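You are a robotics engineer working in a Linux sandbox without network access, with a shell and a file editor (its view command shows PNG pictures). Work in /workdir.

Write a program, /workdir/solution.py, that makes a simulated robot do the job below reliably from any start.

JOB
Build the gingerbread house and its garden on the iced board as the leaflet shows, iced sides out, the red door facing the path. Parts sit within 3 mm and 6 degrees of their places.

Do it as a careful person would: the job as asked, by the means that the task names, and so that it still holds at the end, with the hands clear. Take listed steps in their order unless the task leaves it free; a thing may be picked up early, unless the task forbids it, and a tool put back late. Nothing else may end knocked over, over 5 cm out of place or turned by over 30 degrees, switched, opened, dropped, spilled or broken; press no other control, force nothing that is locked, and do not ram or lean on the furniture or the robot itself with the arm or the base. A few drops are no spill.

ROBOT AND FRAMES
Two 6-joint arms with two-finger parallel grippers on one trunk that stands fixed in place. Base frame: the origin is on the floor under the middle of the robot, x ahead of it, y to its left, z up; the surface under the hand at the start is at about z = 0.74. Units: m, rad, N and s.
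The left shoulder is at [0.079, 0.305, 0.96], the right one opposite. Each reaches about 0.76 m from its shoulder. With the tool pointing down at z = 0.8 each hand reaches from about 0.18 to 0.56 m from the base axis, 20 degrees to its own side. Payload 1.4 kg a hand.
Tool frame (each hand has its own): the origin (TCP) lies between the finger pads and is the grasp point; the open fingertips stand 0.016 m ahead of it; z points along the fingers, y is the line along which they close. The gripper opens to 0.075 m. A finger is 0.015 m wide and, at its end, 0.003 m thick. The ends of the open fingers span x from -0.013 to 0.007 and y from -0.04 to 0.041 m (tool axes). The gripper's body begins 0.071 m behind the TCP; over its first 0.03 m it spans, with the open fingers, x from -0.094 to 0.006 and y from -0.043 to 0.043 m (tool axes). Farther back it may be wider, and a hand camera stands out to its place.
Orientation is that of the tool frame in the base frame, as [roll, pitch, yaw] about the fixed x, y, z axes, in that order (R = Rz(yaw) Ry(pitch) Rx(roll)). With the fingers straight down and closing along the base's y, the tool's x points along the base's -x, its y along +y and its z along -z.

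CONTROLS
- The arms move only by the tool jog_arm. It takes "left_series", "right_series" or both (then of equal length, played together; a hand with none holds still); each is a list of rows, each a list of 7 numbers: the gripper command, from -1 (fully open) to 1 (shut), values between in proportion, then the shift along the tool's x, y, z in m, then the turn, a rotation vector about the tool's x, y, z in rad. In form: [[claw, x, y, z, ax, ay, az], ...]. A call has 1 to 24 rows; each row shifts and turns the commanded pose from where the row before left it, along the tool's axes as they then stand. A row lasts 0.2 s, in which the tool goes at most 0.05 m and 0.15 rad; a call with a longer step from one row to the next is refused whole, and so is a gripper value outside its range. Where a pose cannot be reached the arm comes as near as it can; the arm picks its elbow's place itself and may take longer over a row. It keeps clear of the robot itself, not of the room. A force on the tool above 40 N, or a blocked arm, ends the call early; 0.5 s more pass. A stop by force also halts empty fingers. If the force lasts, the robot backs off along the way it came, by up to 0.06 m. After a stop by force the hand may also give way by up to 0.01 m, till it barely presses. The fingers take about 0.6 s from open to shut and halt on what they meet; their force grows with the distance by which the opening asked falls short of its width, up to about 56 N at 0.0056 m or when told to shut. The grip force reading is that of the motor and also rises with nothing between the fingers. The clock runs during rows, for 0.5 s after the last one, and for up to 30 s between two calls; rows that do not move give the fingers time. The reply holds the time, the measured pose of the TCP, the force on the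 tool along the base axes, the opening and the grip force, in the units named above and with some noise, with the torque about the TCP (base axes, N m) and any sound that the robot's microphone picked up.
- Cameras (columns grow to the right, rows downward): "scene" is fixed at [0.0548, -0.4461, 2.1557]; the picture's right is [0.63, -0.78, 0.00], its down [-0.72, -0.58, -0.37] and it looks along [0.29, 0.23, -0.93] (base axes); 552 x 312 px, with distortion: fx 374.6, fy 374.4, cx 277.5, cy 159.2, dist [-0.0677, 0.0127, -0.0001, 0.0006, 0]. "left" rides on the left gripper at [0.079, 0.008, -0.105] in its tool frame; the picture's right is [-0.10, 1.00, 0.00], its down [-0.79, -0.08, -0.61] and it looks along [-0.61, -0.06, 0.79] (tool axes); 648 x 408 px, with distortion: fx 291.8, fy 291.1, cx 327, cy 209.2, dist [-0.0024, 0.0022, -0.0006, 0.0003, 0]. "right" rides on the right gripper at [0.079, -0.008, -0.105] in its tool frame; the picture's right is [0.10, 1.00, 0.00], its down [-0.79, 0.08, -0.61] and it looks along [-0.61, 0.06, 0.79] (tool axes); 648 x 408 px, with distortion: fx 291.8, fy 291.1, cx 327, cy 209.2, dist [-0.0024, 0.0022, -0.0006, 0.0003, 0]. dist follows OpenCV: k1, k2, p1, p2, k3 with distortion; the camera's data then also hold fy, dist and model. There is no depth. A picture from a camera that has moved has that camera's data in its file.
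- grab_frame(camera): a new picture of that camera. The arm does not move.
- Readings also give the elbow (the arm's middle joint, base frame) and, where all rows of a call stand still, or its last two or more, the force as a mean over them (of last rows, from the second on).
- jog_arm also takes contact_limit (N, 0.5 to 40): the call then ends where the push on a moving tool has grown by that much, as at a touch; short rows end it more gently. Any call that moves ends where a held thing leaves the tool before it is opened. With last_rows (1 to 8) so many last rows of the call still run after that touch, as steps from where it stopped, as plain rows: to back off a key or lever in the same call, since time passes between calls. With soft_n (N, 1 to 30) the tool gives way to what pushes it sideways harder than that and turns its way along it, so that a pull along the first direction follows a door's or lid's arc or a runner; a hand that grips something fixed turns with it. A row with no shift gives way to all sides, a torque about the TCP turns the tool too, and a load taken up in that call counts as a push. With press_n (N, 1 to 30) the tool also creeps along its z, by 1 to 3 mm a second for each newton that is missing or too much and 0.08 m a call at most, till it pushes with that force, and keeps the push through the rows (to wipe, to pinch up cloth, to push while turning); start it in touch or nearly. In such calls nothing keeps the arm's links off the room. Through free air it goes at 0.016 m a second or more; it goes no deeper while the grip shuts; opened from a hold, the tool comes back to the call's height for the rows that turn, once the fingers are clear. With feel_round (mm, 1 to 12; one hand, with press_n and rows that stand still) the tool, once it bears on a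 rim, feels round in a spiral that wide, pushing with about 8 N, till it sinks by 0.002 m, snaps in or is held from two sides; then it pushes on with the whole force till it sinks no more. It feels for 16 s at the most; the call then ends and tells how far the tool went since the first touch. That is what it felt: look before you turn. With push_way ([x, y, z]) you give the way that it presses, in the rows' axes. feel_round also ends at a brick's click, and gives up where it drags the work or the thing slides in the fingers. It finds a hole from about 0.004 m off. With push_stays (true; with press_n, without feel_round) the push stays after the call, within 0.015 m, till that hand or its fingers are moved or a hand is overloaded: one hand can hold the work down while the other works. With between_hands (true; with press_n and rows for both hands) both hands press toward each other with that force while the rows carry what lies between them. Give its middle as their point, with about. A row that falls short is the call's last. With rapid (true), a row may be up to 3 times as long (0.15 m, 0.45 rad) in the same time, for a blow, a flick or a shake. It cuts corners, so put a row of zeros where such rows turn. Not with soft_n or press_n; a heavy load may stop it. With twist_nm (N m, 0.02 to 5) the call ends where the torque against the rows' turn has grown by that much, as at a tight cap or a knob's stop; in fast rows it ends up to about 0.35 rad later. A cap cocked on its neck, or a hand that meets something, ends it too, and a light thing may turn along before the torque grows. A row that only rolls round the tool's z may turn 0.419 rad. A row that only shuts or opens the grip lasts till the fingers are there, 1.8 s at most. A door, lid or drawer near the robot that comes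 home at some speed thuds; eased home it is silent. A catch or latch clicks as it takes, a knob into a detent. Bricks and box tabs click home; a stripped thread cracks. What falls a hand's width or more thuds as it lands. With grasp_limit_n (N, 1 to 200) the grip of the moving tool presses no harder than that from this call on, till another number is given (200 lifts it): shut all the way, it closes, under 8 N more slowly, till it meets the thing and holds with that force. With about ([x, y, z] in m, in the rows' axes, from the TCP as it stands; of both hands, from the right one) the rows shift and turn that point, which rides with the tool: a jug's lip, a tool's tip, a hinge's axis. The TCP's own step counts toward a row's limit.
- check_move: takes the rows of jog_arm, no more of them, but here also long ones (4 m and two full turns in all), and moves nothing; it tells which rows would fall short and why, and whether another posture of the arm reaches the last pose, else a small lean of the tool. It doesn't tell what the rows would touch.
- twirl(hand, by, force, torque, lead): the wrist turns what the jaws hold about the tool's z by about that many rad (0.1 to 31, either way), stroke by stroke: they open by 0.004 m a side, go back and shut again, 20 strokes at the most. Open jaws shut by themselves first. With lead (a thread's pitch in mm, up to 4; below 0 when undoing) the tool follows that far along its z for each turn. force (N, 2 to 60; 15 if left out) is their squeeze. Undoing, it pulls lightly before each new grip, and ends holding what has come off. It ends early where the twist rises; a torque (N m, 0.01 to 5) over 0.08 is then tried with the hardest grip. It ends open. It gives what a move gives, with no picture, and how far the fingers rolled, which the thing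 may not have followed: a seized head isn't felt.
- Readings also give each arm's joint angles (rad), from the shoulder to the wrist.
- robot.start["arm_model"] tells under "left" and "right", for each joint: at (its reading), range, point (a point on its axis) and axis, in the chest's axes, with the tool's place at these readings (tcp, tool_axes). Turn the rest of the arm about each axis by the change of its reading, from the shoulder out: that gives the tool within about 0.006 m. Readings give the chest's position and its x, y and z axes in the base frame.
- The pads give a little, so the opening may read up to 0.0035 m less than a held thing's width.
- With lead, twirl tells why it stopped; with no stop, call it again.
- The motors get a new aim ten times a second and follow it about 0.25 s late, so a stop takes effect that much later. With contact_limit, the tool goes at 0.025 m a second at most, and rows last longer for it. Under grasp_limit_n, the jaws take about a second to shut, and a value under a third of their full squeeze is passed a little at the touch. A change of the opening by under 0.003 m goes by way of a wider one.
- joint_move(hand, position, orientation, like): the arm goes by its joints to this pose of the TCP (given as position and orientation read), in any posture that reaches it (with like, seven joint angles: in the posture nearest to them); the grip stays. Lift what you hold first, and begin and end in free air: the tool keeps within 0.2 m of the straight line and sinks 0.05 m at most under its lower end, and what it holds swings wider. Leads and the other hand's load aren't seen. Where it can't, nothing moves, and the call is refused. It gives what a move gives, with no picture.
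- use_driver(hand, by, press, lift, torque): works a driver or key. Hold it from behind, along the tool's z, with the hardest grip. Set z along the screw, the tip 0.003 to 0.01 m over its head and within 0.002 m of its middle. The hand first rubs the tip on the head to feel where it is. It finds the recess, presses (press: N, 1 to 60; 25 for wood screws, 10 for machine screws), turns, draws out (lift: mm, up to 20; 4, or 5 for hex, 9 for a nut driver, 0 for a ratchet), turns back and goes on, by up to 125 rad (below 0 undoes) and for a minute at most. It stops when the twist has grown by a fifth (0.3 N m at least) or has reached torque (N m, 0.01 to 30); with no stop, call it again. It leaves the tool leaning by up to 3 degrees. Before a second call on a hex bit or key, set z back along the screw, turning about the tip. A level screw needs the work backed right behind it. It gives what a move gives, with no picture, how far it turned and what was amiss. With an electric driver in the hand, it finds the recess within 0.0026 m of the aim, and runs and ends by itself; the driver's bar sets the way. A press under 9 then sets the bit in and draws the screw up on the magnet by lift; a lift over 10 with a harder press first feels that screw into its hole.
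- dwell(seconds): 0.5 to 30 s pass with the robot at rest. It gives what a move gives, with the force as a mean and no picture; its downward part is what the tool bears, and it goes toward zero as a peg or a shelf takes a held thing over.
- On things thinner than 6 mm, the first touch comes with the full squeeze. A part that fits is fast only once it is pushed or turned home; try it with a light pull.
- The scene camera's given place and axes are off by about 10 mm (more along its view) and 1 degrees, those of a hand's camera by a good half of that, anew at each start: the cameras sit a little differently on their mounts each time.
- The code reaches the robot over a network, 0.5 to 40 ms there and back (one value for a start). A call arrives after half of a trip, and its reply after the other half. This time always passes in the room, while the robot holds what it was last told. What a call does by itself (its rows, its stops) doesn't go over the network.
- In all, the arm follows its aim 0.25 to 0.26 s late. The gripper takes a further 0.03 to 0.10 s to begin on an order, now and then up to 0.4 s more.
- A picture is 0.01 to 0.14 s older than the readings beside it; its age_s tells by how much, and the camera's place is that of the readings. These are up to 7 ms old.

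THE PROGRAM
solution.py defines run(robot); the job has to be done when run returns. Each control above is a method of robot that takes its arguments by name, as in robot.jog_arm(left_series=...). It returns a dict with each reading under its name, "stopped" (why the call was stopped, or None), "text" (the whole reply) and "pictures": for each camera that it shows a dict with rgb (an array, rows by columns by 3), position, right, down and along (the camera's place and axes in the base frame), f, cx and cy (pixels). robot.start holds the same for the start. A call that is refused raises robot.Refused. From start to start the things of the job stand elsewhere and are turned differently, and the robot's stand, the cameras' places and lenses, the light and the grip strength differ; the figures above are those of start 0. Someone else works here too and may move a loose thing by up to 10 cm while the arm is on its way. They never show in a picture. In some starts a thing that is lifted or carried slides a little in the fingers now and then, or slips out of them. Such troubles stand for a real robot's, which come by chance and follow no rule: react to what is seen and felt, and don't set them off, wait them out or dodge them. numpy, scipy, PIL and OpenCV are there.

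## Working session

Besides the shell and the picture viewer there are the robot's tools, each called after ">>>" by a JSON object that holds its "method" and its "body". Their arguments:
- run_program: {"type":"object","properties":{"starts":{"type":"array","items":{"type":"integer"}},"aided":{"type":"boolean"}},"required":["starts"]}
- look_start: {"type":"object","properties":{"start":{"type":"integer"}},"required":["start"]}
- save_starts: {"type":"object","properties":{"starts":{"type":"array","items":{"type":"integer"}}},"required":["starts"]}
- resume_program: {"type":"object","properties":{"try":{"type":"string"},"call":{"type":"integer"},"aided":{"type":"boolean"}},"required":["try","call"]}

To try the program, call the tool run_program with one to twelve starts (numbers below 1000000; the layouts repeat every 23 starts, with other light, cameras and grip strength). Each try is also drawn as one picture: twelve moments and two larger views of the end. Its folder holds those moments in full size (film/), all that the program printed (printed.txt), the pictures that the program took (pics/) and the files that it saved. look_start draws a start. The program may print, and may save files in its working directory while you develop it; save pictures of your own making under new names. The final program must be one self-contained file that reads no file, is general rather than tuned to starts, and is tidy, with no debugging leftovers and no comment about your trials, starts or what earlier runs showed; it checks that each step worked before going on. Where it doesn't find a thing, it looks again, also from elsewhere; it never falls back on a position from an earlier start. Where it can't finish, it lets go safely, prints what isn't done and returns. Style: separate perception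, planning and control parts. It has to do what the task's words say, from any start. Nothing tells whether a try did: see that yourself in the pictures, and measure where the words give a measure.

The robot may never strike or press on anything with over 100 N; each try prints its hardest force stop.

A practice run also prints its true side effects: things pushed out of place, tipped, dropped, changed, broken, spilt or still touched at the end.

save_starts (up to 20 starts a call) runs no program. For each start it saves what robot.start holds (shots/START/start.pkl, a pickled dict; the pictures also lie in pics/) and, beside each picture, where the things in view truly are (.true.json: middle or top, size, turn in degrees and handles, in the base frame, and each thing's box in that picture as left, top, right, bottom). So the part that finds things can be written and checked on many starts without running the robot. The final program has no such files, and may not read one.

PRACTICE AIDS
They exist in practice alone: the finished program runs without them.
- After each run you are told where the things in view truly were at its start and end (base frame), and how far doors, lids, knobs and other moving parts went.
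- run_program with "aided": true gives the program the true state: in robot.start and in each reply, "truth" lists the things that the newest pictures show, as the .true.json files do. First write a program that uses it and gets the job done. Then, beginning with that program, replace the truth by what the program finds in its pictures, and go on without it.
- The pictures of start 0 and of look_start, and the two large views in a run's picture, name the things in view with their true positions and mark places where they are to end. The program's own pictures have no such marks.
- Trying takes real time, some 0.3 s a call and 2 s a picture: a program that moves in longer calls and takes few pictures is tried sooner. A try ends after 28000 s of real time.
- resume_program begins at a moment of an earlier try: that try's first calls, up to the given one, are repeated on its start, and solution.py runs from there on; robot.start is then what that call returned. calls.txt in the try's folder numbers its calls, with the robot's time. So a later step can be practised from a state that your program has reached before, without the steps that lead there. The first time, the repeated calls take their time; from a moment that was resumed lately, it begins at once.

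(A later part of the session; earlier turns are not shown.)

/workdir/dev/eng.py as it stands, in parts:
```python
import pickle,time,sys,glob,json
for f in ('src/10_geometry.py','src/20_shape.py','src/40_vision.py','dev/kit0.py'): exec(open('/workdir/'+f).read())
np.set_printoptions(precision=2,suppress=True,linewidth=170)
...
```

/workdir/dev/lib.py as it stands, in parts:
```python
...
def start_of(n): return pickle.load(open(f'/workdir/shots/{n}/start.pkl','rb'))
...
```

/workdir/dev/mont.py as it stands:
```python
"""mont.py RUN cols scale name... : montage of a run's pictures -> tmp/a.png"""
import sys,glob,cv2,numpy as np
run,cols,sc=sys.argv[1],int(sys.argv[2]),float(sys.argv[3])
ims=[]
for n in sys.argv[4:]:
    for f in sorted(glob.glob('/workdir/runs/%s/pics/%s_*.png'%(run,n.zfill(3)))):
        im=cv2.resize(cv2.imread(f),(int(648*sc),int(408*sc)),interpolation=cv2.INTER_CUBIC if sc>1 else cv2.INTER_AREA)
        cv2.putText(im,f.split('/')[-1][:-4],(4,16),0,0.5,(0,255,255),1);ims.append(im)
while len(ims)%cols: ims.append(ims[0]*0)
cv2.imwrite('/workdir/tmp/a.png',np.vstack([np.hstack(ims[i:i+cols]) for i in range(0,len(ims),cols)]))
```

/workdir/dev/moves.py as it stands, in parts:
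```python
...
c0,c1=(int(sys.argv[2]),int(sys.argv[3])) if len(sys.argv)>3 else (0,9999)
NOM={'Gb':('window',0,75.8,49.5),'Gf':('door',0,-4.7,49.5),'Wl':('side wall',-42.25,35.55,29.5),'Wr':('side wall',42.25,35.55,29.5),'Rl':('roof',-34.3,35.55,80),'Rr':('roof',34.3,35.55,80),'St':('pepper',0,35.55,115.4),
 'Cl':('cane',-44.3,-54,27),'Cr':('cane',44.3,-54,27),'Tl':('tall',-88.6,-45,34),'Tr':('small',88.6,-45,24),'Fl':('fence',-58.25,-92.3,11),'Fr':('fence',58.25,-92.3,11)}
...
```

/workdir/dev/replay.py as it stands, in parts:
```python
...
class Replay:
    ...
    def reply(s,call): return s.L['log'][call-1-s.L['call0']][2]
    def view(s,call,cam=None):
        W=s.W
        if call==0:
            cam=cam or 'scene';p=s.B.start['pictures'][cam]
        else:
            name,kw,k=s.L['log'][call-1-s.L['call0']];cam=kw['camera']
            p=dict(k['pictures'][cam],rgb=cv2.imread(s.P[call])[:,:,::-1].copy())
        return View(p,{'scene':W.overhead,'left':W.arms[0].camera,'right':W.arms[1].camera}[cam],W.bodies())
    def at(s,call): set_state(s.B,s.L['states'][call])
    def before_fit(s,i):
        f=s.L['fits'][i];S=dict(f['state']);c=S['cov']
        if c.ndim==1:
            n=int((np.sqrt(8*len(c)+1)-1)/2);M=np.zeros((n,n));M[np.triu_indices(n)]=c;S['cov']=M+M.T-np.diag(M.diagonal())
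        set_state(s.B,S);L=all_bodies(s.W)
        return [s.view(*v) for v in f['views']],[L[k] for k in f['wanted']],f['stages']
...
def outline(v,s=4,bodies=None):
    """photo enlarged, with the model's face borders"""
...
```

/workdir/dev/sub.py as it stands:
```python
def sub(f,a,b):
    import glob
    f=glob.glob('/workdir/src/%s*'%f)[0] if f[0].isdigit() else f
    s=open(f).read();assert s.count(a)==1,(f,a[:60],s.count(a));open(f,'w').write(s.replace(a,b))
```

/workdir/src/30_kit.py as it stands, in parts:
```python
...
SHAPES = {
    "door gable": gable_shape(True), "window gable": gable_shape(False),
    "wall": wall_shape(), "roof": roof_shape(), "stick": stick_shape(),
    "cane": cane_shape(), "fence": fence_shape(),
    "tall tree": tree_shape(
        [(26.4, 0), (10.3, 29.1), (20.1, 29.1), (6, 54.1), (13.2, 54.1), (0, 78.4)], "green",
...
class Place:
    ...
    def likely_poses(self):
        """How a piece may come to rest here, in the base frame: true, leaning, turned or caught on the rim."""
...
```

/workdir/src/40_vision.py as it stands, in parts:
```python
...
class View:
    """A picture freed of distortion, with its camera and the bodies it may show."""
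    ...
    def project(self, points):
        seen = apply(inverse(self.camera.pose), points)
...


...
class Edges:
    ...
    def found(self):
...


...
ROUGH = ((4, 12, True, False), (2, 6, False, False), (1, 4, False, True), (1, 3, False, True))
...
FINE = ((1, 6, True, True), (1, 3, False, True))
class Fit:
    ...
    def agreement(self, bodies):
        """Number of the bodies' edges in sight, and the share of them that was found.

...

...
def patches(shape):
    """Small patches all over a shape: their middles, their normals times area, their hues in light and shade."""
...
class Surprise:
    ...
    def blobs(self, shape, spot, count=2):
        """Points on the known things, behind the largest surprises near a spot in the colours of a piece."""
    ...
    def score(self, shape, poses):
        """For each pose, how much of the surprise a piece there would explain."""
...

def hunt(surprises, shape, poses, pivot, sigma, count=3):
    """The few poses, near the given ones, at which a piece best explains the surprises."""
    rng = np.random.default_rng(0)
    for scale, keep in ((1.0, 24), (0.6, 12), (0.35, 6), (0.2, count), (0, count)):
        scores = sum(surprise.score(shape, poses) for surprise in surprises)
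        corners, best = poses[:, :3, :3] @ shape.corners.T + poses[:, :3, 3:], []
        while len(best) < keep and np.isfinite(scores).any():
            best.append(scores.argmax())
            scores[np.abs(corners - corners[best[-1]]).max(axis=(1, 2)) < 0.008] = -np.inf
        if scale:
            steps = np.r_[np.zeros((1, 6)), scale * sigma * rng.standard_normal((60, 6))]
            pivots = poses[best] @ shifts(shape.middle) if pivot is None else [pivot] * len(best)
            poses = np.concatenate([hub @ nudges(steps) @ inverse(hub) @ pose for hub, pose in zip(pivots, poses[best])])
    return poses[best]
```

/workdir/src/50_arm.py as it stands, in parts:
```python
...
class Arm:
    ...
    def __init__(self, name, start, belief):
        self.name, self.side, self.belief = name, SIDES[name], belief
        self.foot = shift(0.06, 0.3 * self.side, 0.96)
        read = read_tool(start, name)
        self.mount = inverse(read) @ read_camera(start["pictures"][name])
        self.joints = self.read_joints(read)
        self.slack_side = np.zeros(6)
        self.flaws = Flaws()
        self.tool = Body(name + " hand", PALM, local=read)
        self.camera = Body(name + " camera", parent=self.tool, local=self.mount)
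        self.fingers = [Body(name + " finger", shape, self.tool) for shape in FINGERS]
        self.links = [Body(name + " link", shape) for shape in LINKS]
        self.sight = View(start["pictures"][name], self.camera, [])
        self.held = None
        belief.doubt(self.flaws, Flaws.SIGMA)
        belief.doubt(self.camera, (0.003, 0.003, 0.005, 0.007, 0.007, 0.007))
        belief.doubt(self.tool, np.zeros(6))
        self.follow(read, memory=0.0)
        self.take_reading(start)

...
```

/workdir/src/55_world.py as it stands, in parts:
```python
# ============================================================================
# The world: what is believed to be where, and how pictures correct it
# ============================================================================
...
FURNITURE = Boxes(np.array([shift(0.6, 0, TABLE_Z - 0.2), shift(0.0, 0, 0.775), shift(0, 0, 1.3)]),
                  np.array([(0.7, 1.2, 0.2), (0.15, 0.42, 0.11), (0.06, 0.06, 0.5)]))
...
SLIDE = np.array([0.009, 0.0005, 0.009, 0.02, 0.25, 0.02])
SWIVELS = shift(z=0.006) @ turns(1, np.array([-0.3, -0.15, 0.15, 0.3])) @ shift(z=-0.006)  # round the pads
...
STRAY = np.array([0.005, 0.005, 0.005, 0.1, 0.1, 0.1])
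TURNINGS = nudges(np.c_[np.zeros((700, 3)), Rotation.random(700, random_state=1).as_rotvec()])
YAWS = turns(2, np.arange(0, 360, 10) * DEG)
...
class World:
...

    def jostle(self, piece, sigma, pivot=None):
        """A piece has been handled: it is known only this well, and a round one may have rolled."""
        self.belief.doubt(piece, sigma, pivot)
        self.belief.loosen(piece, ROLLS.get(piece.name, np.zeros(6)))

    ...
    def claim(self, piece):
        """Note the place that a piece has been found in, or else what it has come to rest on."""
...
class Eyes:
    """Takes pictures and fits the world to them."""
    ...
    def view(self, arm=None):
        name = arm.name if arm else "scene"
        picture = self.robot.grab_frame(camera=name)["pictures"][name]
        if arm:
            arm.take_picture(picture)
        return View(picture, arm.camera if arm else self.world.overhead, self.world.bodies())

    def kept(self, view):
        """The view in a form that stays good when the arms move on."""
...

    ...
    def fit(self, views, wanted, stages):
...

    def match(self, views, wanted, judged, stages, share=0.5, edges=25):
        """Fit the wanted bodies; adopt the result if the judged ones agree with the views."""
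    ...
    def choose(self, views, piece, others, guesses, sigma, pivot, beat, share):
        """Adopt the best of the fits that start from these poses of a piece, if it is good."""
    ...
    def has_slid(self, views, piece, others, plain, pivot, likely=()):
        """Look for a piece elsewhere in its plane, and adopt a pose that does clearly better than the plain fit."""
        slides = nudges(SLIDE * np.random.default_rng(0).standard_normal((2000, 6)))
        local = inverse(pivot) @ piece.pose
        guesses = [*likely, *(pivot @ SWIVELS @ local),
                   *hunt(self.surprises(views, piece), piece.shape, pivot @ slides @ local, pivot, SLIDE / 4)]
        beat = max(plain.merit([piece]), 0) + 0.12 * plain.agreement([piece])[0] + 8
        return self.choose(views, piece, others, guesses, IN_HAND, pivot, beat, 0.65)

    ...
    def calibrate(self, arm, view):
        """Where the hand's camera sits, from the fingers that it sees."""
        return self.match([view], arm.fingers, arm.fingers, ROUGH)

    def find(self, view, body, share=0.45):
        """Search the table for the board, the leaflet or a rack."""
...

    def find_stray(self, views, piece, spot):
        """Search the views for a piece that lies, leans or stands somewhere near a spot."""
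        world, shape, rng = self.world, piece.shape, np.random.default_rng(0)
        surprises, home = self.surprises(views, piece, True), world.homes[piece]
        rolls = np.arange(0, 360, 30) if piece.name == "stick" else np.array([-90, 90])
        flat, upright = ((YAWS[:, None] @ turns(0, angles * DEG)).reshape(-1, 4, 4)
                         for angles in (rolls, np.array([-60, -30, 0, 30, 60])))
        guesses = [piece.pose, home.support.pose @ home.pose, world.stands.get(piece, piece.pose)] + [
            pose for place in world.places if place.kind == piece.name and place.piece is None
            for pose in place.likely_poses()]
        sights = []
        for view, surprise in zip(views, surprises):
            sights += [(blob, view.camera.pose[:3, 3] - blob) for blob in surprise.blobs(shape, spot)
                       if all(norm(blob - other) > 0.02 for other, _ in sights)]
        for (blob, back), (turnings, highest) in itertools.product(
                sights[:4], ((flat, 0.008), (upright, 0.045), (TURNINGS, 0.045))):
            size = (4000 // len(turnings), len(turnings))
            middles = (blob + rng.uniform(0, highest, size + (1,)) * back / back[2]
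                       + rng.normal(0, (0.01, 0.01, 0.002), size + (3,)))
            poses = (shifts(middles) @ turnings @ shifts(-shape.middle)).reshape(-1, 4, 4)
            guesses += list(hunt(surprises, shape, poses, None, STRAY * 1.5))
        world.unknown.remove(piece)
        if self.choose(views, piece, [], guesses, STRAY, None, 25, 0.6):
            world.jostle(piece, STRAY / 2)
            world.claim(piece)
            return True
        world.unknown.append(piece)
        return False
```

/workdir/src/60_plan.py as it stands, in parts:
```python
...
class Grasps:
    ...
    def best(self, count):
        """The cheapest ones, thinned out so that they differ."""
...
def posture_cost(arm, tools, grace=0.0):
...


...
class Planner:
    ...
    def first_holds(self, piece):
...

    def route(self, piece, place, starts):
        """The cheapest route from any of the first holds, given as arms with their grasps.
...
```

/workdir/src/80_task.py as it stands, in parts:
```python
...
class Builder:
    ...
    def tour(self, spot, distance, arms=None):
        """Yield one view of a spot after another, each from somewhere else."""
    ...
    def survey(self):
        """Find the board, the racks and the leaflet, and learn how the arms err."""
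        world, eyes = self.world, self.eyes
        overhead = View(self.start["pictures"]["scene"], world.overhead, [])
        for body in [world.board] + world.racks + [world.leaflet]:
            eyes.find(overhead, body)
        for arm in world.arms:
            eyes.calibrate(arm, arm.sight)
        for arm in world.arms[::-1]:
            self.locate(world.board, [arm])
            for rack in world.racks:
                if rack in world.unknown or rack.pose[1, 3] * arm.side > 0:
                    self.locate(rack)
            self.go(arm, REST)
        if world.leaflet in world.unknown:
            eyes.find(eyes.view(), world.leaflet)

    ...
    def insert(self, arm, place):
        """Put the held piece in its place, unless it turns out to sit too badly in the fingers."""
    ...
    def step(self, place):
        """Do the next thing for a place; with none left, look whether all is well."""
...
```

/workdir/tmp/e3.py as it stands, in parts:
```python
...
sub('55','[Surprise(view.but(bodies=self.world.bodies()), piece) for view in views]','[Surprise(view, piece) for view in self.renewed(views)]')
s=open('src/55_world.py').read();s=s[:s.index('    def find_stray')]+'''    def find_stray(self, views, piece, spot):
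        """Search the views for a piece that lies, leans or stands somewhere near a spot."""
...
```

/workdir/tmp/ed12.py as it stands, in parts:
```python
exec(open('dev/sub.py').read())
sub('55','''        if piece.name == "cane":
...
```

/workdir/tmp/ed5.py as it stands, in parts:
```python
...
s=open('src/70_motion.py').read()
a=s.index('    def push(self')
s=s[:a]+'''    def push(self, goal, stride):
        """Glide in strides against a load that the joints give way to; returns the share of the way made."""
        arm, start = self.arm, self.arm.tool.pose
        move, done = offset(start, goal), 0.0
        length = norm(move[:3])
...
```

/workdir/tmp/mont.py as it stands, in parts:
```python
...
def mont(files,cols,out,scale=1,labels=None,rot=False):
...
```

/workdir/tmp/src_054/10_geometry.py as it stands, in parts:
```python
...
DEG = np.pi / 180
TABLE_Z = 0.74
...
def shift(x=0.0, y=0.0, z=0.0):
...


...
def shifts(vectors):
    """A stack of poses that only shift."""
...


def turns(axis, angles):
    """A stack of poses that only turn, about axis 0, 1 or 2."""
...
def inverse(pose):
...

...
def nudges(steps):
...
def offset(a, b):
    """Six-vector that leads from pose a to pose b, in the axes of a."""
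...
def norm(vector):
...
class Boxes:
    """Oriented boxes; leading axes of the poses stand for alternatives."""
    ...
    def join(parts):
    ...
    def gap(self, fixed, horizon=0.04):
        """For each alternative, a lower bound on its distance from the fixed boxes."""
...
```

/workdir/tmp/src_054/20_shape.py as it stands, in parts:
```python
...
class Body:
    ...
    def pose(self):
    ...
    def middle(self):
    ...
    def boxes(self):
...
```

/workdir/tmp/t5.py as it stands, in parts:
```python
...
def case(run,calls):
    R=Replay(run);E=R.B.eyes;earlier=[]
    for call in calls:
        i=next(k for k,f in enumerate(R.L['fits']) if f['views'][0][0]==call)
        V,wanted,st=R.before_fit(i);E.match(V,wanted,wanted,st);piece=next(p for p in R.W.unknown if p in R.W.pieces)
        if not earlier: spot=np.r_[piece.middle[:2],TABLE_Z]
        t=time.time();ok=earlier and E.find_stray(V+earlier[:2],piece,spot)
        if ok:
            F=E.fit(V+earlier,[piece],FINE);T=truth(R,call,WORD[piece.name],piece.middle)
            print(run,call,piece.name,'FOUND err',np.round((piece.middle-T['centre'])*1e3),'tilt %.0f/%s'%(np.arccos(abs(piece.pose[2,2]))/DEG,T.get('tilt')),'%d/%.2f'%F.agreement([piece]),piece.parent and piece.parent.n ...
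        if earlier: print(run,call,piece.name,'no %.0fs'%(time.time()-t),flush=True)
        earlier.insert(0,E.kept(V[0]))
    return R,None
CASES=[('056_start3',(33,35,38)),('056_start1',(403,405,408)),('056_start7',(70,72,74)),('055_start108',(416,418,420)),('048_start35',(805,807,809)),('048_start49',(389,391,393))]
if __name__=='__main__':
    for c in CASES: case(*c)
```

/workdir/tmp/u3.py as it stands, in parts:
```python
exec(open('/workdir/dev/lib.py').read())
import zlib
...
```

View /workdir/tmp/a.png

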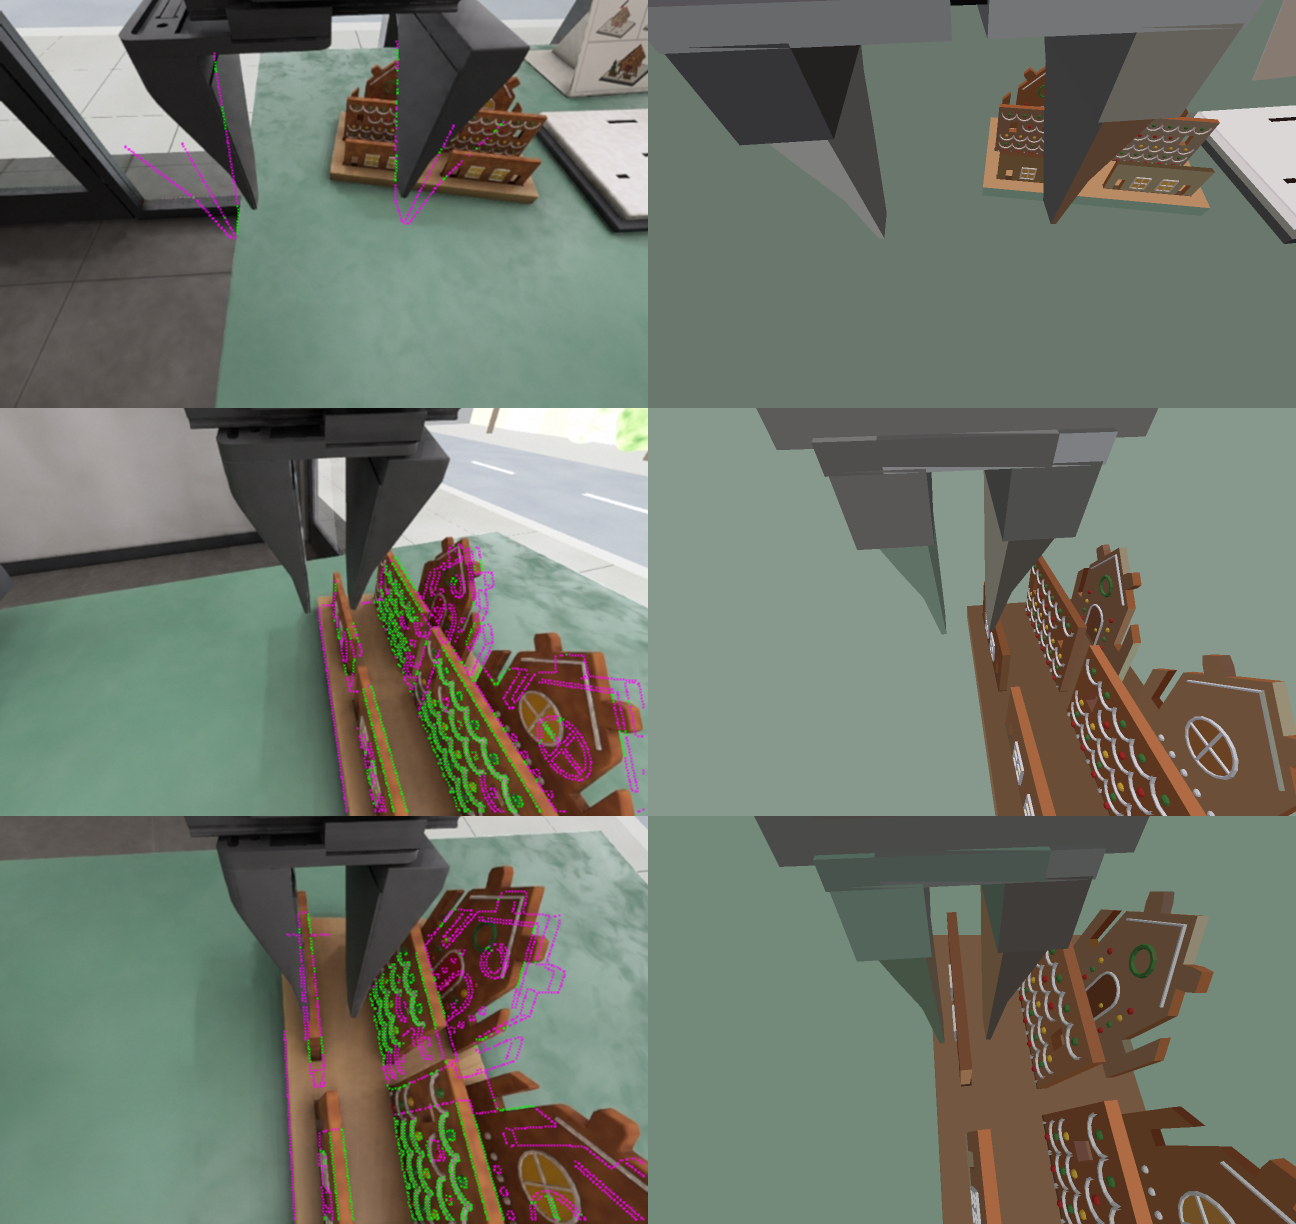

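```bash
cd /workdir && ls shots | wc -l; cat > tmp/u7.py <<'E'
exec(open('/workdir/dev/lib.py').read())
out=[]
for n in sorted(map(int,os.listdir('shots'))):
    st=start_of(n);W=World(st);E=Eyes(None,W)
    v=View(st['pictures']['scene'],W.overhead,[])
    for b in [W.board]+W.racks: E.find(v,b)
    for arm in W.arms:
        res=[];home=arm.camera.local
        for d in [(0,0,0)]+[(x,y,0) for x in(-.004,.004) for y in(-.004,.004)]:
            arm.camera.local=home@shift(*d);F=E.fit([arm.sight],arm.fingers,ROUGH)
            res.append((F.agreement(arm.fingers)[1],np.round((F.step[:3]+d)*1e3,1) if F.free[0] is arm.camera else None))
        arm.camera.local=home
        out.append(res[0][0]);best=max(res,key=lambda r:r[0])
        if res[0][0]<0.8 or best[0]>res[0][0]+0.05: print(n,arm.name,np.round([r[0] for r in res],2),res[0][1],best[1],flush=True)
print(len(out),np.round(np.percentile(out,[0,5,25,50,75]),2))
E
timeout 570 python3 tmp/u7.py
```

```text
23
0 left [0.19 0.83 0.18 0.87 0.14] [-0.5 -2.8  7.2] [  4.3 -13.7 -13. ]
1 right [0.8  0.83 0.81 0.79 0.79] [-1.2 -4.5  6.6] [-1.5 -4.7  6.7]
3 right [0.79 0.8  0.8  0.76 0.76] [ 1.7 -5.5 -7. ] [ 1.2 -5.6 -6.9]
8 right [0.74 0.73 0.74 0.74 0.76] [ 2.2 -3.3 -3.7] [ 2.4 -3.1 -3.9]
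9 right [0.76 0.81 0.8  0.72 0.75] [ 1.8  3.  -4.4] [ 1.3  2.8 -4.3]
11 right [0.74 0.73 0.73 0.73 0.73] [-0.4 -0.3  6.8] [-0.4 -0.3  6.8]
13 left [0.83 0.82 0.82 0.89 0.88] [2.8 5.6 6.3] [3.4 5.5 6.6]
13 right [0.77 0.77 0.78 0.76 0.77] [-1.   0.1  1.1] [-1.7  0.3  1.1]
14 left [0.89 0.82 0.82 0.94 0.93] [-1.4 -2.9 -9.1] [-0.8 -3.1 -9. ]
15 right [0.76 0.76 0.76 0.77 0.77] [ -0.3   0.4 -10.1] [  0.4  -0.1 -10.1]
16 left [0.73 0.75 0.75 0.72 0.72] [  1.8  -3.5 -10.2] [  1.4  -3.4 -10. ]
20 left [0.79 0.81 0.8  0.85 0.86] [ 0.2  0.5 -9.6] [ 1.   0.8 -9.8]
22 left [0.77 0.77 0.15 0.78 0.78] [ 4.3 -4.9 -6.6] [ 4.5 -5.1 -6.6]
46 [0.19 0.74 0.81 0.85 0.89]
```

```bash
cd /workdir && cat > tmp/ed13.py <<'E'
exec(open('dev/sub.py').read())
sub('55','''        return self.match([view], arm.fingers, arm.fingers, ROUGH)
''','''        given = arm.camera.local
        for x, y in itertools.product((0, -0.009, 0.009), repeat=2):
            arm.camera.local = given @ shift(x, y)
            if self.match([view], arm.fingers, arm.fingers, ROUGH, 0.62):
                return True
        arm.camera.local = given
        return False
''')
sub('80','''            eyes.calibrate(arm, arm.sight)
''','''            for view in itertools.chain([arm.sight], self.tour(np.array((0.35, 0.3 * arm.side, TABLE_Z)), 0.3, [arm])):
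                if eyes.calibrate(arm, view):
                    break
''')
sub('50','(0.003, 0.003, 0.005, 0.007, 0.007, 0.007)','(0.004, 0.004, 0.007, 0.007, 0.007, 0.007)')
E
python3 tmp/ed13.py; cat > tmp/u7.py <<'E'
exec(open('/workdir/dev/lib.py').read())
out=[];rng=np.random.default_rng(0)
for n in range(int(sys.argv[1]),23,2):
    st=start_of(n);W=World(st);E=Eyes(None,W)
    v=View(st['pictures']['scene'],W.overhead,[])
    for b in [W.board]+W.racks: E.find(v,b)
    for arm in W.arms:
        home=arm.camera.local;cov=W.belief.covariance.copy();ok=E.calibrate(arm,arm.sight);ref=arm.camera.local;out.append(offset(home,ref))
        if not ok: print(n,arm.name,'FAIL')
        for k in range(3):
            W.belief.covariance=cov.copy();d=rng.normal(0,1,3)*(.008,.008,.011);arm.camera.local=ref@shift(*d);ok=E.calibrate(arm,arm.sight);e=offset(ref,arm.camera.local)
            if not ok or norm(e[:3])>0.003: print(n,arm.name,ok,np.round(d*1e3),np.round(e*1e3,1),flush=True)
print(np.round(np.sqrt(np.mean(np.square(out),axis=0))*1e3,1))
E
(timeout 500 python3 tmp/u7.py 0 > tmp/o0.txt &  timeout 500 python3 tmp/u7.py 1 > tmp/o1.txt; wait); cat tmp/o0.txt tmp/o1.txt
```

```text
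[2.9 4.1 6.8 4.2 4.6 5.4]
[2.1 3.7 5.8 3.7 2.9 5. ]
```

```bash
cd /workdir && cat > tmp/u8.py <<'E'
exec(open('/workdir/dev/replay.py').read())
ims=[];lab=[]
for run,call in (('057_start0',133),('057_start2',232),('057_start8',38),('057_start9',36),('057_start9',160),('057_start10',181),('057_start11',82),('057_start3',44),('057_start3',74)):
    R=Replay(run);R.at(call);v=R.view(call);I=outline(v,2)
    p=next(iter(R.W.strays-{q for q in R.W.strays if q.parent is None and q.middle[0]>2}),None)
    p=min(R.W.strays,key=lambda q:norm(v.project(q.middle)-(324,204)))
    u=2*(np.array(v.size)-v.project(p.middle));x0=int(np.clip(u[0]-250,0,1296-500));y0=int(np.clip(u[1]-170,0,816-340))
    ims.append(I[y0:y0+340,x0:x0+500]);lab.append(run[4:]+' %d'%call)
mont(ims,3,'tmp/a.png',1.0,lab)
E
python3 tmp/u8.py
```

```text
(no output)
```

View /workdir/tmp/a.png

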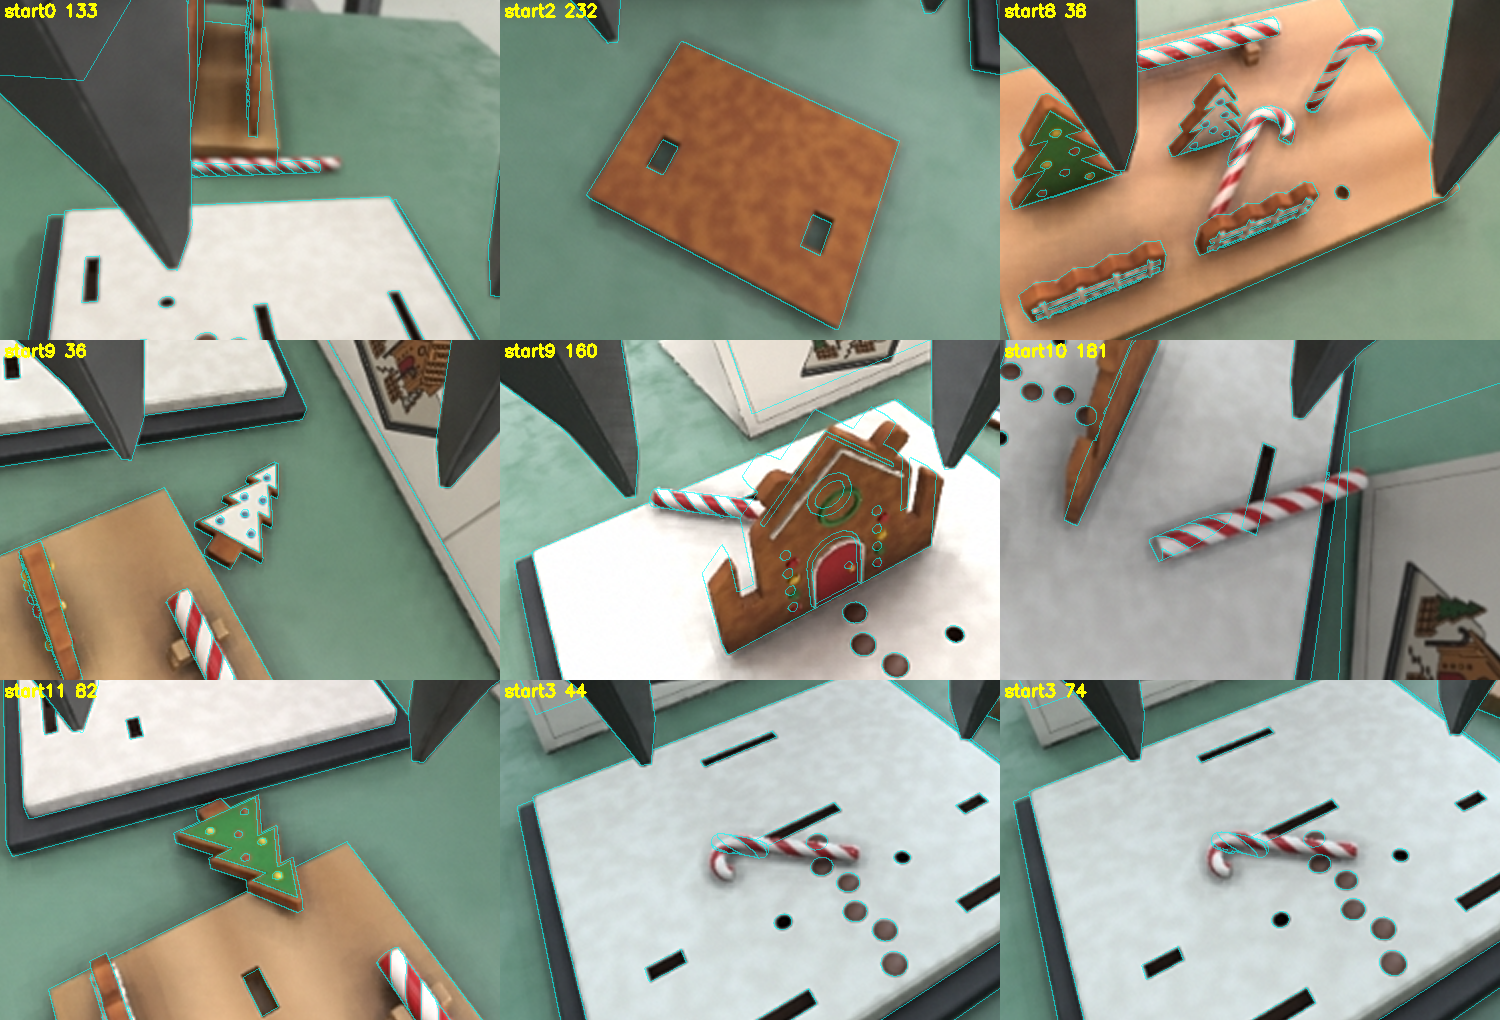

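```bash
cd /workdir && sed -n '/^class Boxes/,/^class Body/p' src/10_geometry.py src/20_shape.py | head -75; cat > tmp/u9.py <<'E'
exec(open('/workdir/dev/replay.py').read())
CS=(('057_start0',133,'stick'),('057_start2',232,'roof'),('057_start8',38,'cane'),('057_start9',36,'small tree'),('057_start9',160,'stick'),('057_start10',181,'stick'),('057_start11',82,'tall tree'),('057_start8',218,'window gable'))
for run,call,name in CS:
    R=Replay(run);R.at(call);W=R.W;P=R.B.planner;p=next(q for q in W.strays if q.name==name)
    place=next(q for q in W.places if q.kind==name)
    gaps=[p.boxes().gap(b) for b in [FURNITURE]+[s.boxes() for s in [W.board]+W.racks]]
    out=[]
    for arm,g in P.first_holds(p):
        G=P.stray_grasps[name];up=(p.pose@G.poses)[:,2,2]<-0.5
        out.append('%s reach %d take %d %.1f'%(arm.name,(np.isfinite(posture_cost(arm,p.pose@G.poses))&up).sum(),np.isfinite(g.costs).sum(),g.costs.min()))
    print(run,name,np.round(p.middle,3),'gap %.1f'%(min(gaps)*1e3),out,'route %.1f'%P.route(p,place,P.first_holds(p)).cost,flush=True)
E
python3 tmp/u9.py
```

```text
class Boxes:
    """Oriented boxes; leading axes of the poses stand for alternatives."""

    def __init__(self, poses, halves):
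        self.poses, self.halves = poses, halves

    def at(self, poses):
        return Boxes(np.asarray(poses)[..., None, :, :] @ self.poses, self.halves)

    @staticmethod
    def join(parts):
        return Boxes(np.concatenate([part.poses for part in parts], axis=-3),
                     np.concatenate([part.halves for part in parts]))

    def gap(self, fixed, horizon=0.04):
        """For each alternative, a lower bound on its distance from the fixed boxes."""
        poses = self.poses.reshape(-1, len(self.halves), 4, 4)
        into = inverse(fixed.poses)
        gaps = np.full(len(poses), horizon)
        for first in range(0, len(poses), 200):
            part = poses[first:first + 200]
            centres = (part[..., 3] @ into[:, :3].reshape(-1, 4).T).reshape(part.shape[:2] + (-1, 3))
            outside = np.maximum(np.abs(centres) - fixed.halves, 0)
            reach = (np.linalg.norm(self.halves, axis=1) + horizon)[:, None]
            case, own, other = np.nonzero(np.einsum("...i,...i", outside, outside) < reach ** 2)
            np.minimum.at(gaps, first + case, separation(
                centres[case, own, other], into[other, :3, :3] @ part[case, own, :3, :3],
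                self.halves[own], fixed.halves[other], horizon))
        return gaps.reshape(self.poses.shape[:-3])


def separation(centres, axes, halves, fixed_halves, horizon):
    """Widest gap along any separating axis, between boxes and boxes at the origin."""
    sizes = np.abs(axes)
    gaps = np.maximum(
        np.abs(centres) - fixed_halves - np.einsum("nij,nj->ni", sizes, halves),
        np.abs(np.einsum("nij,ni->nj", axes, centres)) - halves
        - np.einsum("nij,ni->nj", sizes, fixed_halves)).max(axis=1, initial=-1)
    near = gaps < horizon
    axes = axes[near]
    ways = np.cross(np.eye(3)[None, :, None], axes.transpose(0, 2, 1)[:, None]).reshape(-1, 9, 3)
    ways /= np.maximum(np.linalg.norm(ways, axis=2, keepdims=True), 1e-9)
    skew = (np.abs(ways @ centres[near, :, None]) - np.abs(ways) @ fixed_halves[near, :, None]
            - np.abs(ways @ axes) @ halves[near, :, None])
    skew[np.abs(ways).sum(axis=2) < 0.5] = -1
    gaps[near] = np.maximum(gaps[near], skew[..., 0].max(axis=1, initial=-1))
    return gaps

# ============================================================================
# Shapes: faceted models, given in millimetres
# ============================================================================

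PAINT = {  # colour under full light, RGB
    "dough": (165, 95, 52), "icing": (215, 202, 190), "red": (165, 38, 34),
    "green": (66, 112, 52), "yellow": (205, 155, 48), "blue": (85, 125, 170),
    "pane": (228, 175, 55), "snow": (232, 228, 224), "hole": (35, 25, 22),
    "button": (140, 100, 85), "slate": (62, 62, 68), "wood": (195, 150, 105),
    "slot": (70, 50, 35), "metal": (72, 72, 72), "table": (120, 155, 136), "hidden": (90, 90, 90)}


def rectangle(x0, y0, x1, y1):
    return np.array([(x0, y0), (x1, y0), (x1, y1), (x0, y1)], float)


def arc(x, y, rx, ry=None, start=0, stop=360, count=10):
    closed = stop - start == 360
    angle = np.linspace(start, stop, count, endpoint=not closed) * DEG
    return np.c_[x + rx * np.cos(angle), y + (ry or rx) * np.sin(angle)]


def ribbon(line, width):
    """Outline of a stroke along a polyline."""
    line = np.asarray(line, float)
    steps = np.diff(line, axis=0)
    steps /= np.linalg.norm(steps, axis=1, keepdims=True)
057_start0 stick [0.527 0.059 0.735] gap -15.0 ['left reach 276 take 0 inf', 'right reach 179 take 0 inf'] route inf
057_start2 roof [0.312 0.15  0.743] gap 0.4 ['left reach 6 take 0 inf', 'right reach 4 take 0 inf'] route inf
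057_start8 cane [ 0.397 -0.348  0.754] gap -15.8 ['left reach 5 take 0 inf', 'right reach 147 take 0 inf'] route inf
057_start9 small tree [ 0.566 -0.189  0.744] gap -1.5 ['left reach 0 take 0 inf', 'right reach 3 take 0 inf'] route inf
057_start9 stick [0.562 0.014 0.772] gap -3.3 ['left reach 489 take 0 inf', 'right reach 215 take 0 inf'] route inf
057_start10 stick [ 0.585 -0.058  0.757] gap -22.3 ['left reach 301 take 0 inf', 'right reach 218 take 0 inf'] route inf
057_start11 tall tree [ 0.49  -0.137  0.756] gap -2.3 ['left reach 1 take 0 inf', 'right reach 11 take 0 inf'] route inf
057_start8 window gable [0.562 0.329 0.756] gap 0.6 ['left reach 32 take 13 2.9', 'right reach 0 take 0 inf'] route 7.9
```

```bash
cd /workdir && cat > tmp/ed14.py <<'E'
exec(open('dev/sub.py').read())
s=open('src/40_vision.py').read();a=s.index('def hunt(')
s=s[:a]+'''def hunt(surprises, shape, poses, vary, count=3):
    """The few poses, near the given ones, at which a piece best explains the surprises.

    vary turns a pose and draws of unit spread into poses round it."""
    rng = np.random.default_rng(0)
    for scale, keep in ((1.0, 24), (0.6, 12), (0.35, 6), (0.2, count), (0, count)):
        scores = sum(surprise.score(shape, poses) for surprise in surprises)
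        corners, best = poses[:, :3, :3] @ shape.corners.T + poses[:, :3, 3:], []
        while len(best) < keep and np.isfinite(scores).any():
            best.append(scores.argmax())
            scores[np.abs(corners - corners[best[-1]]).max(axis=(1, 2)) < 0.008] = -np.inf
        if scale:
            draws = np.r_[np.zeros((1, 6)), scale * rng.standard_normal((60, 6))]
            poses = np.concatenate([vary(pose, draws) for pose in poses[best]])
    return poses[best]
''';open('src/40_vision.py','w').write(s)
sub('55','''        slides = nudges(SLIDE * np.random.default_rng(0).standard_normal((2000, 6)))
        local = inverse(pivot) @ piece.pose
        guesses = [*likely, *(pivot @ SWIVELS @ local),
                   *hunt(self.surprises(views, piece), piece.shape, pivot @ slides @ local, pivot, SLIDE / 4)]
''','''        def vary(pose, draws):
            return pivot @ nudges(draws * SLIDE / 4) @ inverse(pivot) @ pose

        slid = vary(piece.pose, 4 * np.random.default_rng(0).standard_normal((2000, 6)))
        guesses = [*likely, *(pivot @ SWIVELS @ inverse(pivot) @ piece.pose),
                   *hunt(self.surprises(views, piece), piece.shape, slid, vary)]
''')
s=open('src/55_world.py').read();a=s.index('    def find_stray(')
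s=s[:a]+'''    def landings(self, surprises, shape, blob, eye):
        """The likeliest poses of a fallen piece that hides this point from the eye: lying, standing or on others."""
        rng, back, middle = np.random.default_rng(0), eye - blob, shifts(shape.middle)
        rolls = np.arange(0, 360, 30) if shape is SHAPES["stick"] else np.array([-90, 90])
        flat, upright = ((YAWS[:, None] @ turns(0, angles * DEG)).reshape(-1, 4, 4)
                         for angles in (rolls, np.array([-60, -30, 0, 30, 60])))
        for turnings, rise in ((flat, 0.0), (upright, 0.0), (TURNINGS, 0.0), (TURNINGS, 0.05)):
            def rested(poses):
                return self.world.bedded(shape, poses, -np.inf if rise == 0 else 0.0)

            def vary(pose, draws):
                return rested(pose @ middle @ nudges(1.5 * STRAY * draws) @ inverse(middle))

            size = (4000 // len(turnings), len(turnings))
            middles = blob + rng.normal(0, (0.01, 0.01, 0), size + (3,)) + rng.uniform(0, (0, 0, rise), size + (3,))
            poses = rested((shifts(middles) @ turnings @ inverse(middle)).reshape(-1, 4, 4))
            heights = (poses @ middle)[:, 2, 3] - blob[2]
            yield from hunt(surprises, shape, rested(shifts(np.outer(heights, back / back[2] * (1, 1, 0))) @ poses), vary, 2)

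    def find_stray(self, views, piece, spot):
        """Search the views for a piece that lies, leans or stands somewhere near a spot."""
        world, surprises, home = self.world, self.surprises(views, piece, True), self.world.homes[piece]
        guesses = [piece.pose, home.support.pose @ home.pose, world.stands.get(piece, piece.pose)] + [
            pose for place in world.places if place.kind == piece.name and place.piece is None
            for pose in place.likely_poses()]
        sights = []
        for view, surprise in zip(views, surprises):
            sights += [(blob, view.camera.pose[:3, 3]) for blob in surprise.blobs(piece.shape, spot)
                       if all(norm(blob - other) > 0.02 for other, _ in sights)]
        for blob, eye in sights[:3]:
            guesses += self.landings(surprises, piece.shape, blob, eye)
        world.unknown.remove(piece)
        if self.choose(views, piece, [], guesses, STRAY / 2, None, 25, 0.6):
            world.jostle(piece, STRAY / 2)
            world.claim(piece)
            return True
        world.unknown.append(piece)
        return False
''';open('src/55_world.py','w').write(s)
sub('55','''    def jostle(self, piece, sigma''','''    def bedded(self, shape, poses, least=-np.inf):
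        """The poses lifted, by no less than least, to where a piece rests on the table, the board or a rack."""
        points = patches(shape)[0][::3] @ poses[:, :3, :3].transpose(0, 2, 1) + poses[:, None, :3, 3]
        ground, tops = Boxes.join([body.boxes() for body in [self.board] + self.racks]), TABLE_Z
        for pose, half in zip(ground.poses, ground.halves):
            if half[0] > 0.05:
                over = (np.abs((points - pose[:3, 3]) @ pose[:3, :2]) < half[:2]).all(axis=2)
                tops = np.maximum(tops, over * (pose[2, 3] + half[2]))
        return shifts(np.outer(np.maximum((tops - points[..., 2]).max(axis=1), least), (0, 0, 1))) @ poses

    def jostle(self, piece, sigma''')
E
python3 tmp/ed14.py
cat > tmp/v1.py <<'E'
"""benchmark of the search on all drops of run 057"""
exec(open('/workdir/dev/replay.py').read())
import re
WORD={'cane':'cane','small tree':'small','tall tree':'tall','wall':'side wall','roof':'roof','window gable':'window','door gable':'door','fence':'fence','stick':'stick'}
def truth(R,call,word,near):
    for c in range(call,call+40):
        if c-1>=len(R.L['log']): break
        T=[t for t in R.reply(c).get('truth') or [] if word in t['name'] and 'rack' not in t['name']]
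        if T: return min(T,key=lambda t:norm(np.array(t['centre'])-near))
def cases():
    for n in range(12):
        t=open('runs/057_start%d/notes.txt'%n).read()
        for m in re.finditer(r'DROP call (\d+) (.*?) from.*\nTrying again: a piece has slipped.*\n > (\d+) search',t): yield '057_start%d'%n,int(m.group(3)),m.group(2)
def case(run,c0,name):
    R=Replay(run);E=R.B.eyes;earlier=[]
    calls=[i+1 for i,(n,kw,k) in enumerate(R.L['log']) if n=='grab_frame' and i+1>c0][:3]
    for call in calls:
        i=next((k for k,f in enumerate(R.L['fits']) if f['views'][0][0]==call),None)
        if i is None: break
        V,wanted,st=R.before_fit(i);piece=next((p for p in R.W.unknown if p.name==name),None)
        if piece is None: break
        E.match(V,wanted,wanted,st)
        if not earlier: spot=np.r_[piece.middle[:2],TABLE_Z]
        t=time.time();ok=earlier and E.find_stray(V+earlier[:2],piece,spot)
        if ok:
            F=E.fit(V+earlier,[piece],FINE);T=truth(R,call,WORD[piece.name],piece.middle)
            print(run[9:],call,piece.name,'err',np.round((piece.middle-T['centre'])*1e3),' '.join('%d/%.2f'%(len(e.pixels),e.found().mean()) for e in F.edges if len(e.pixels)),'bed %.0f'%(1e3*(R.W.bedded(piece.shape,piece.pose[None])[0]-piece.pose)[2,3]),'%.0fs'%(time.time()-t),flush=True);return R,piece
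        if earlier: print(run[9:],call,piece.name,'no %.0fs'%(time.time()-t),flush=True)
        earlier.insert(0,E.kept(V[0]))
    return R,None
if __name__=='__main__':
    C=[c for c in cases() if len(sys.argv)<3 or c[2] in sys.argv[2:]]
    for c in C[int(sys.argv[1])::2]: case(*c)
E
export OMP_NUM_THREADS=1 OPENBLAS_NUM_THREADS=1; (timeout 560 python3 tmp/v1.py 0 > tmp/o0.txt 2>&1 &  timeout 560 python3 tmp/v1.py 1 > tmp/o1.txt 2>&1; wait); sort -n tmp/o0.txt tmp/o1.txt
```

```text
0 133 stick no 21s
0 136 stick err [ 0. -5.  0.] 23/0.83 71/0.94 71/0.85 bed -0 30s
0 198 window gable err [ 2. -5. -1.] 157/0.81 159/0.83 bed -0 23s
1 127 wall err [-4. -0.  2.] 230/0.99 214/0.98 bed -1 17s
1 170 tall tree err [-2. -1. -1.] 73/0.89 130/0.98 bed -1 12s
1 233 roof err [-3. -0.  3.] 653/0.93 703/0.90 bed -2 25s
1 295 cane err [-0. -5.  1.] 72/0.69 72/0.79 bed -1 14s
1 38 wall err [-1. -5.  2.] 155/1.00 179/1.00 bed -1 17s
1 63 fence err [-3. -5. 14.] 60/0.85 76/0.71 bed 1 13s
2 133 wall err [5. 1. 1.] 138/1.00 221/0.96 bed -1 13s
2 232 roof err [5. 2. 2.] 223/0.98 230/0.97 bed -1 26s
2 267 cane err [ 4. -3. -4.] 112/0.71 97/0.89 bed 5 14s
2 35 wall err [ 6.  1. -0.] 231/1.00 201/1.00 bed -1 18s
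2 59 fence err [ 4. -1.  0.] 187/0.96 180/0.97 bed -1 16s
3 34 cane no 14s
3 37 cane no 20s
4 126 stick no 22s
4 129 stick no 30s
4 62 door gable err [ 1. -2.  0.] 280/0.78 245/0.67 bed -2 23s
5 152 window gable err [-3.  2.  2.] 296/0.88 298/0.91 bed -1 25s
5 243 cane err [-2.  0.  2.] 92/0.80 64/0.70 bed -1 15s
5 80 stick err [1. 1. 1.] 121/0.90 84/0.89 bed -1 23s
6 135 cane err [-1.  5. -1.] 110/0.86 101/0.84 bed 0 12s
6 225 small tree err [-1.  6. -1.] 56/0.96 87/0.95 bed 12 13s
6 315 stick err [ 1.  7. -0.] 74/0.74 59/0.68 bed -1 23s
6 54 roof err [-2.  6.  1.] 255/0.89 229/0.88 bed -1 19s
7 188 cane err [ 0. -0.  2.] 108/0.76 108/0.80 bed -1 15s
7 271 wall err [3. 2. 1.] 220/1.00 191/0.96 bed -0 18s
7 296 fence err [3. 1. 3.] 168/0.99 220/1.00 bed 0 13s
7 36 stick err [ 3.  2. -1.] 129/0.67 158/0.72 bed -0 22s
7 78 window gable err [3. 2. 3.] 330/0.98 411/0.92 bed -1 24s
8 156 stick err [-5. -2. -3.] 143/0.77 163/0.85 bed -6 16s
8 218 window gable err [-1. -2.  3.] 374/0.87 203/0.92 bed -2 24s
8 36 cane err [-9. -2.  0.] 84/0.88 61/0.85 bed -1 12s
9 102 door gable err [-8.  4. -1.] 187/0.78 178/0.73 bed -2 25s
9 160 stick err [-9.  2.  0.] 52/0.87 111/0.90 bed -0 22s
9 32 small tree err [-7.  0.  3.] 62/1.00 55/1.00 bed -1 13s
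10 181 stick err [2. 2. 1.] 140/0.81 106/0.90 bed -1 23s
10 35 small tree err [ 2.  3. -1.] 45/0.96 94/0.98 bed 12 12s
11 120 roof err [-6. -4.  0.] 208/0.89 244/0.81 bed -1 18s
11 162 cane err [-9. -4.  0.] 45/0.82 65/0.89 bed -1 12s
11 225 small tree err [-8. -5. -1.] 100/0.97 79/0.95 bed 12 13s
11 255 door gable err [-9. -4. -0.] 465/0.94 174/0.93 bed 1 25s
11 34 wall err [-8. -1.  4.] 169/0.95 261/0.99 bed -3 19s
11 82 tall tree err [-10.  -4.   1.] 156/0.83 170/0.76 bed 1 13s
```

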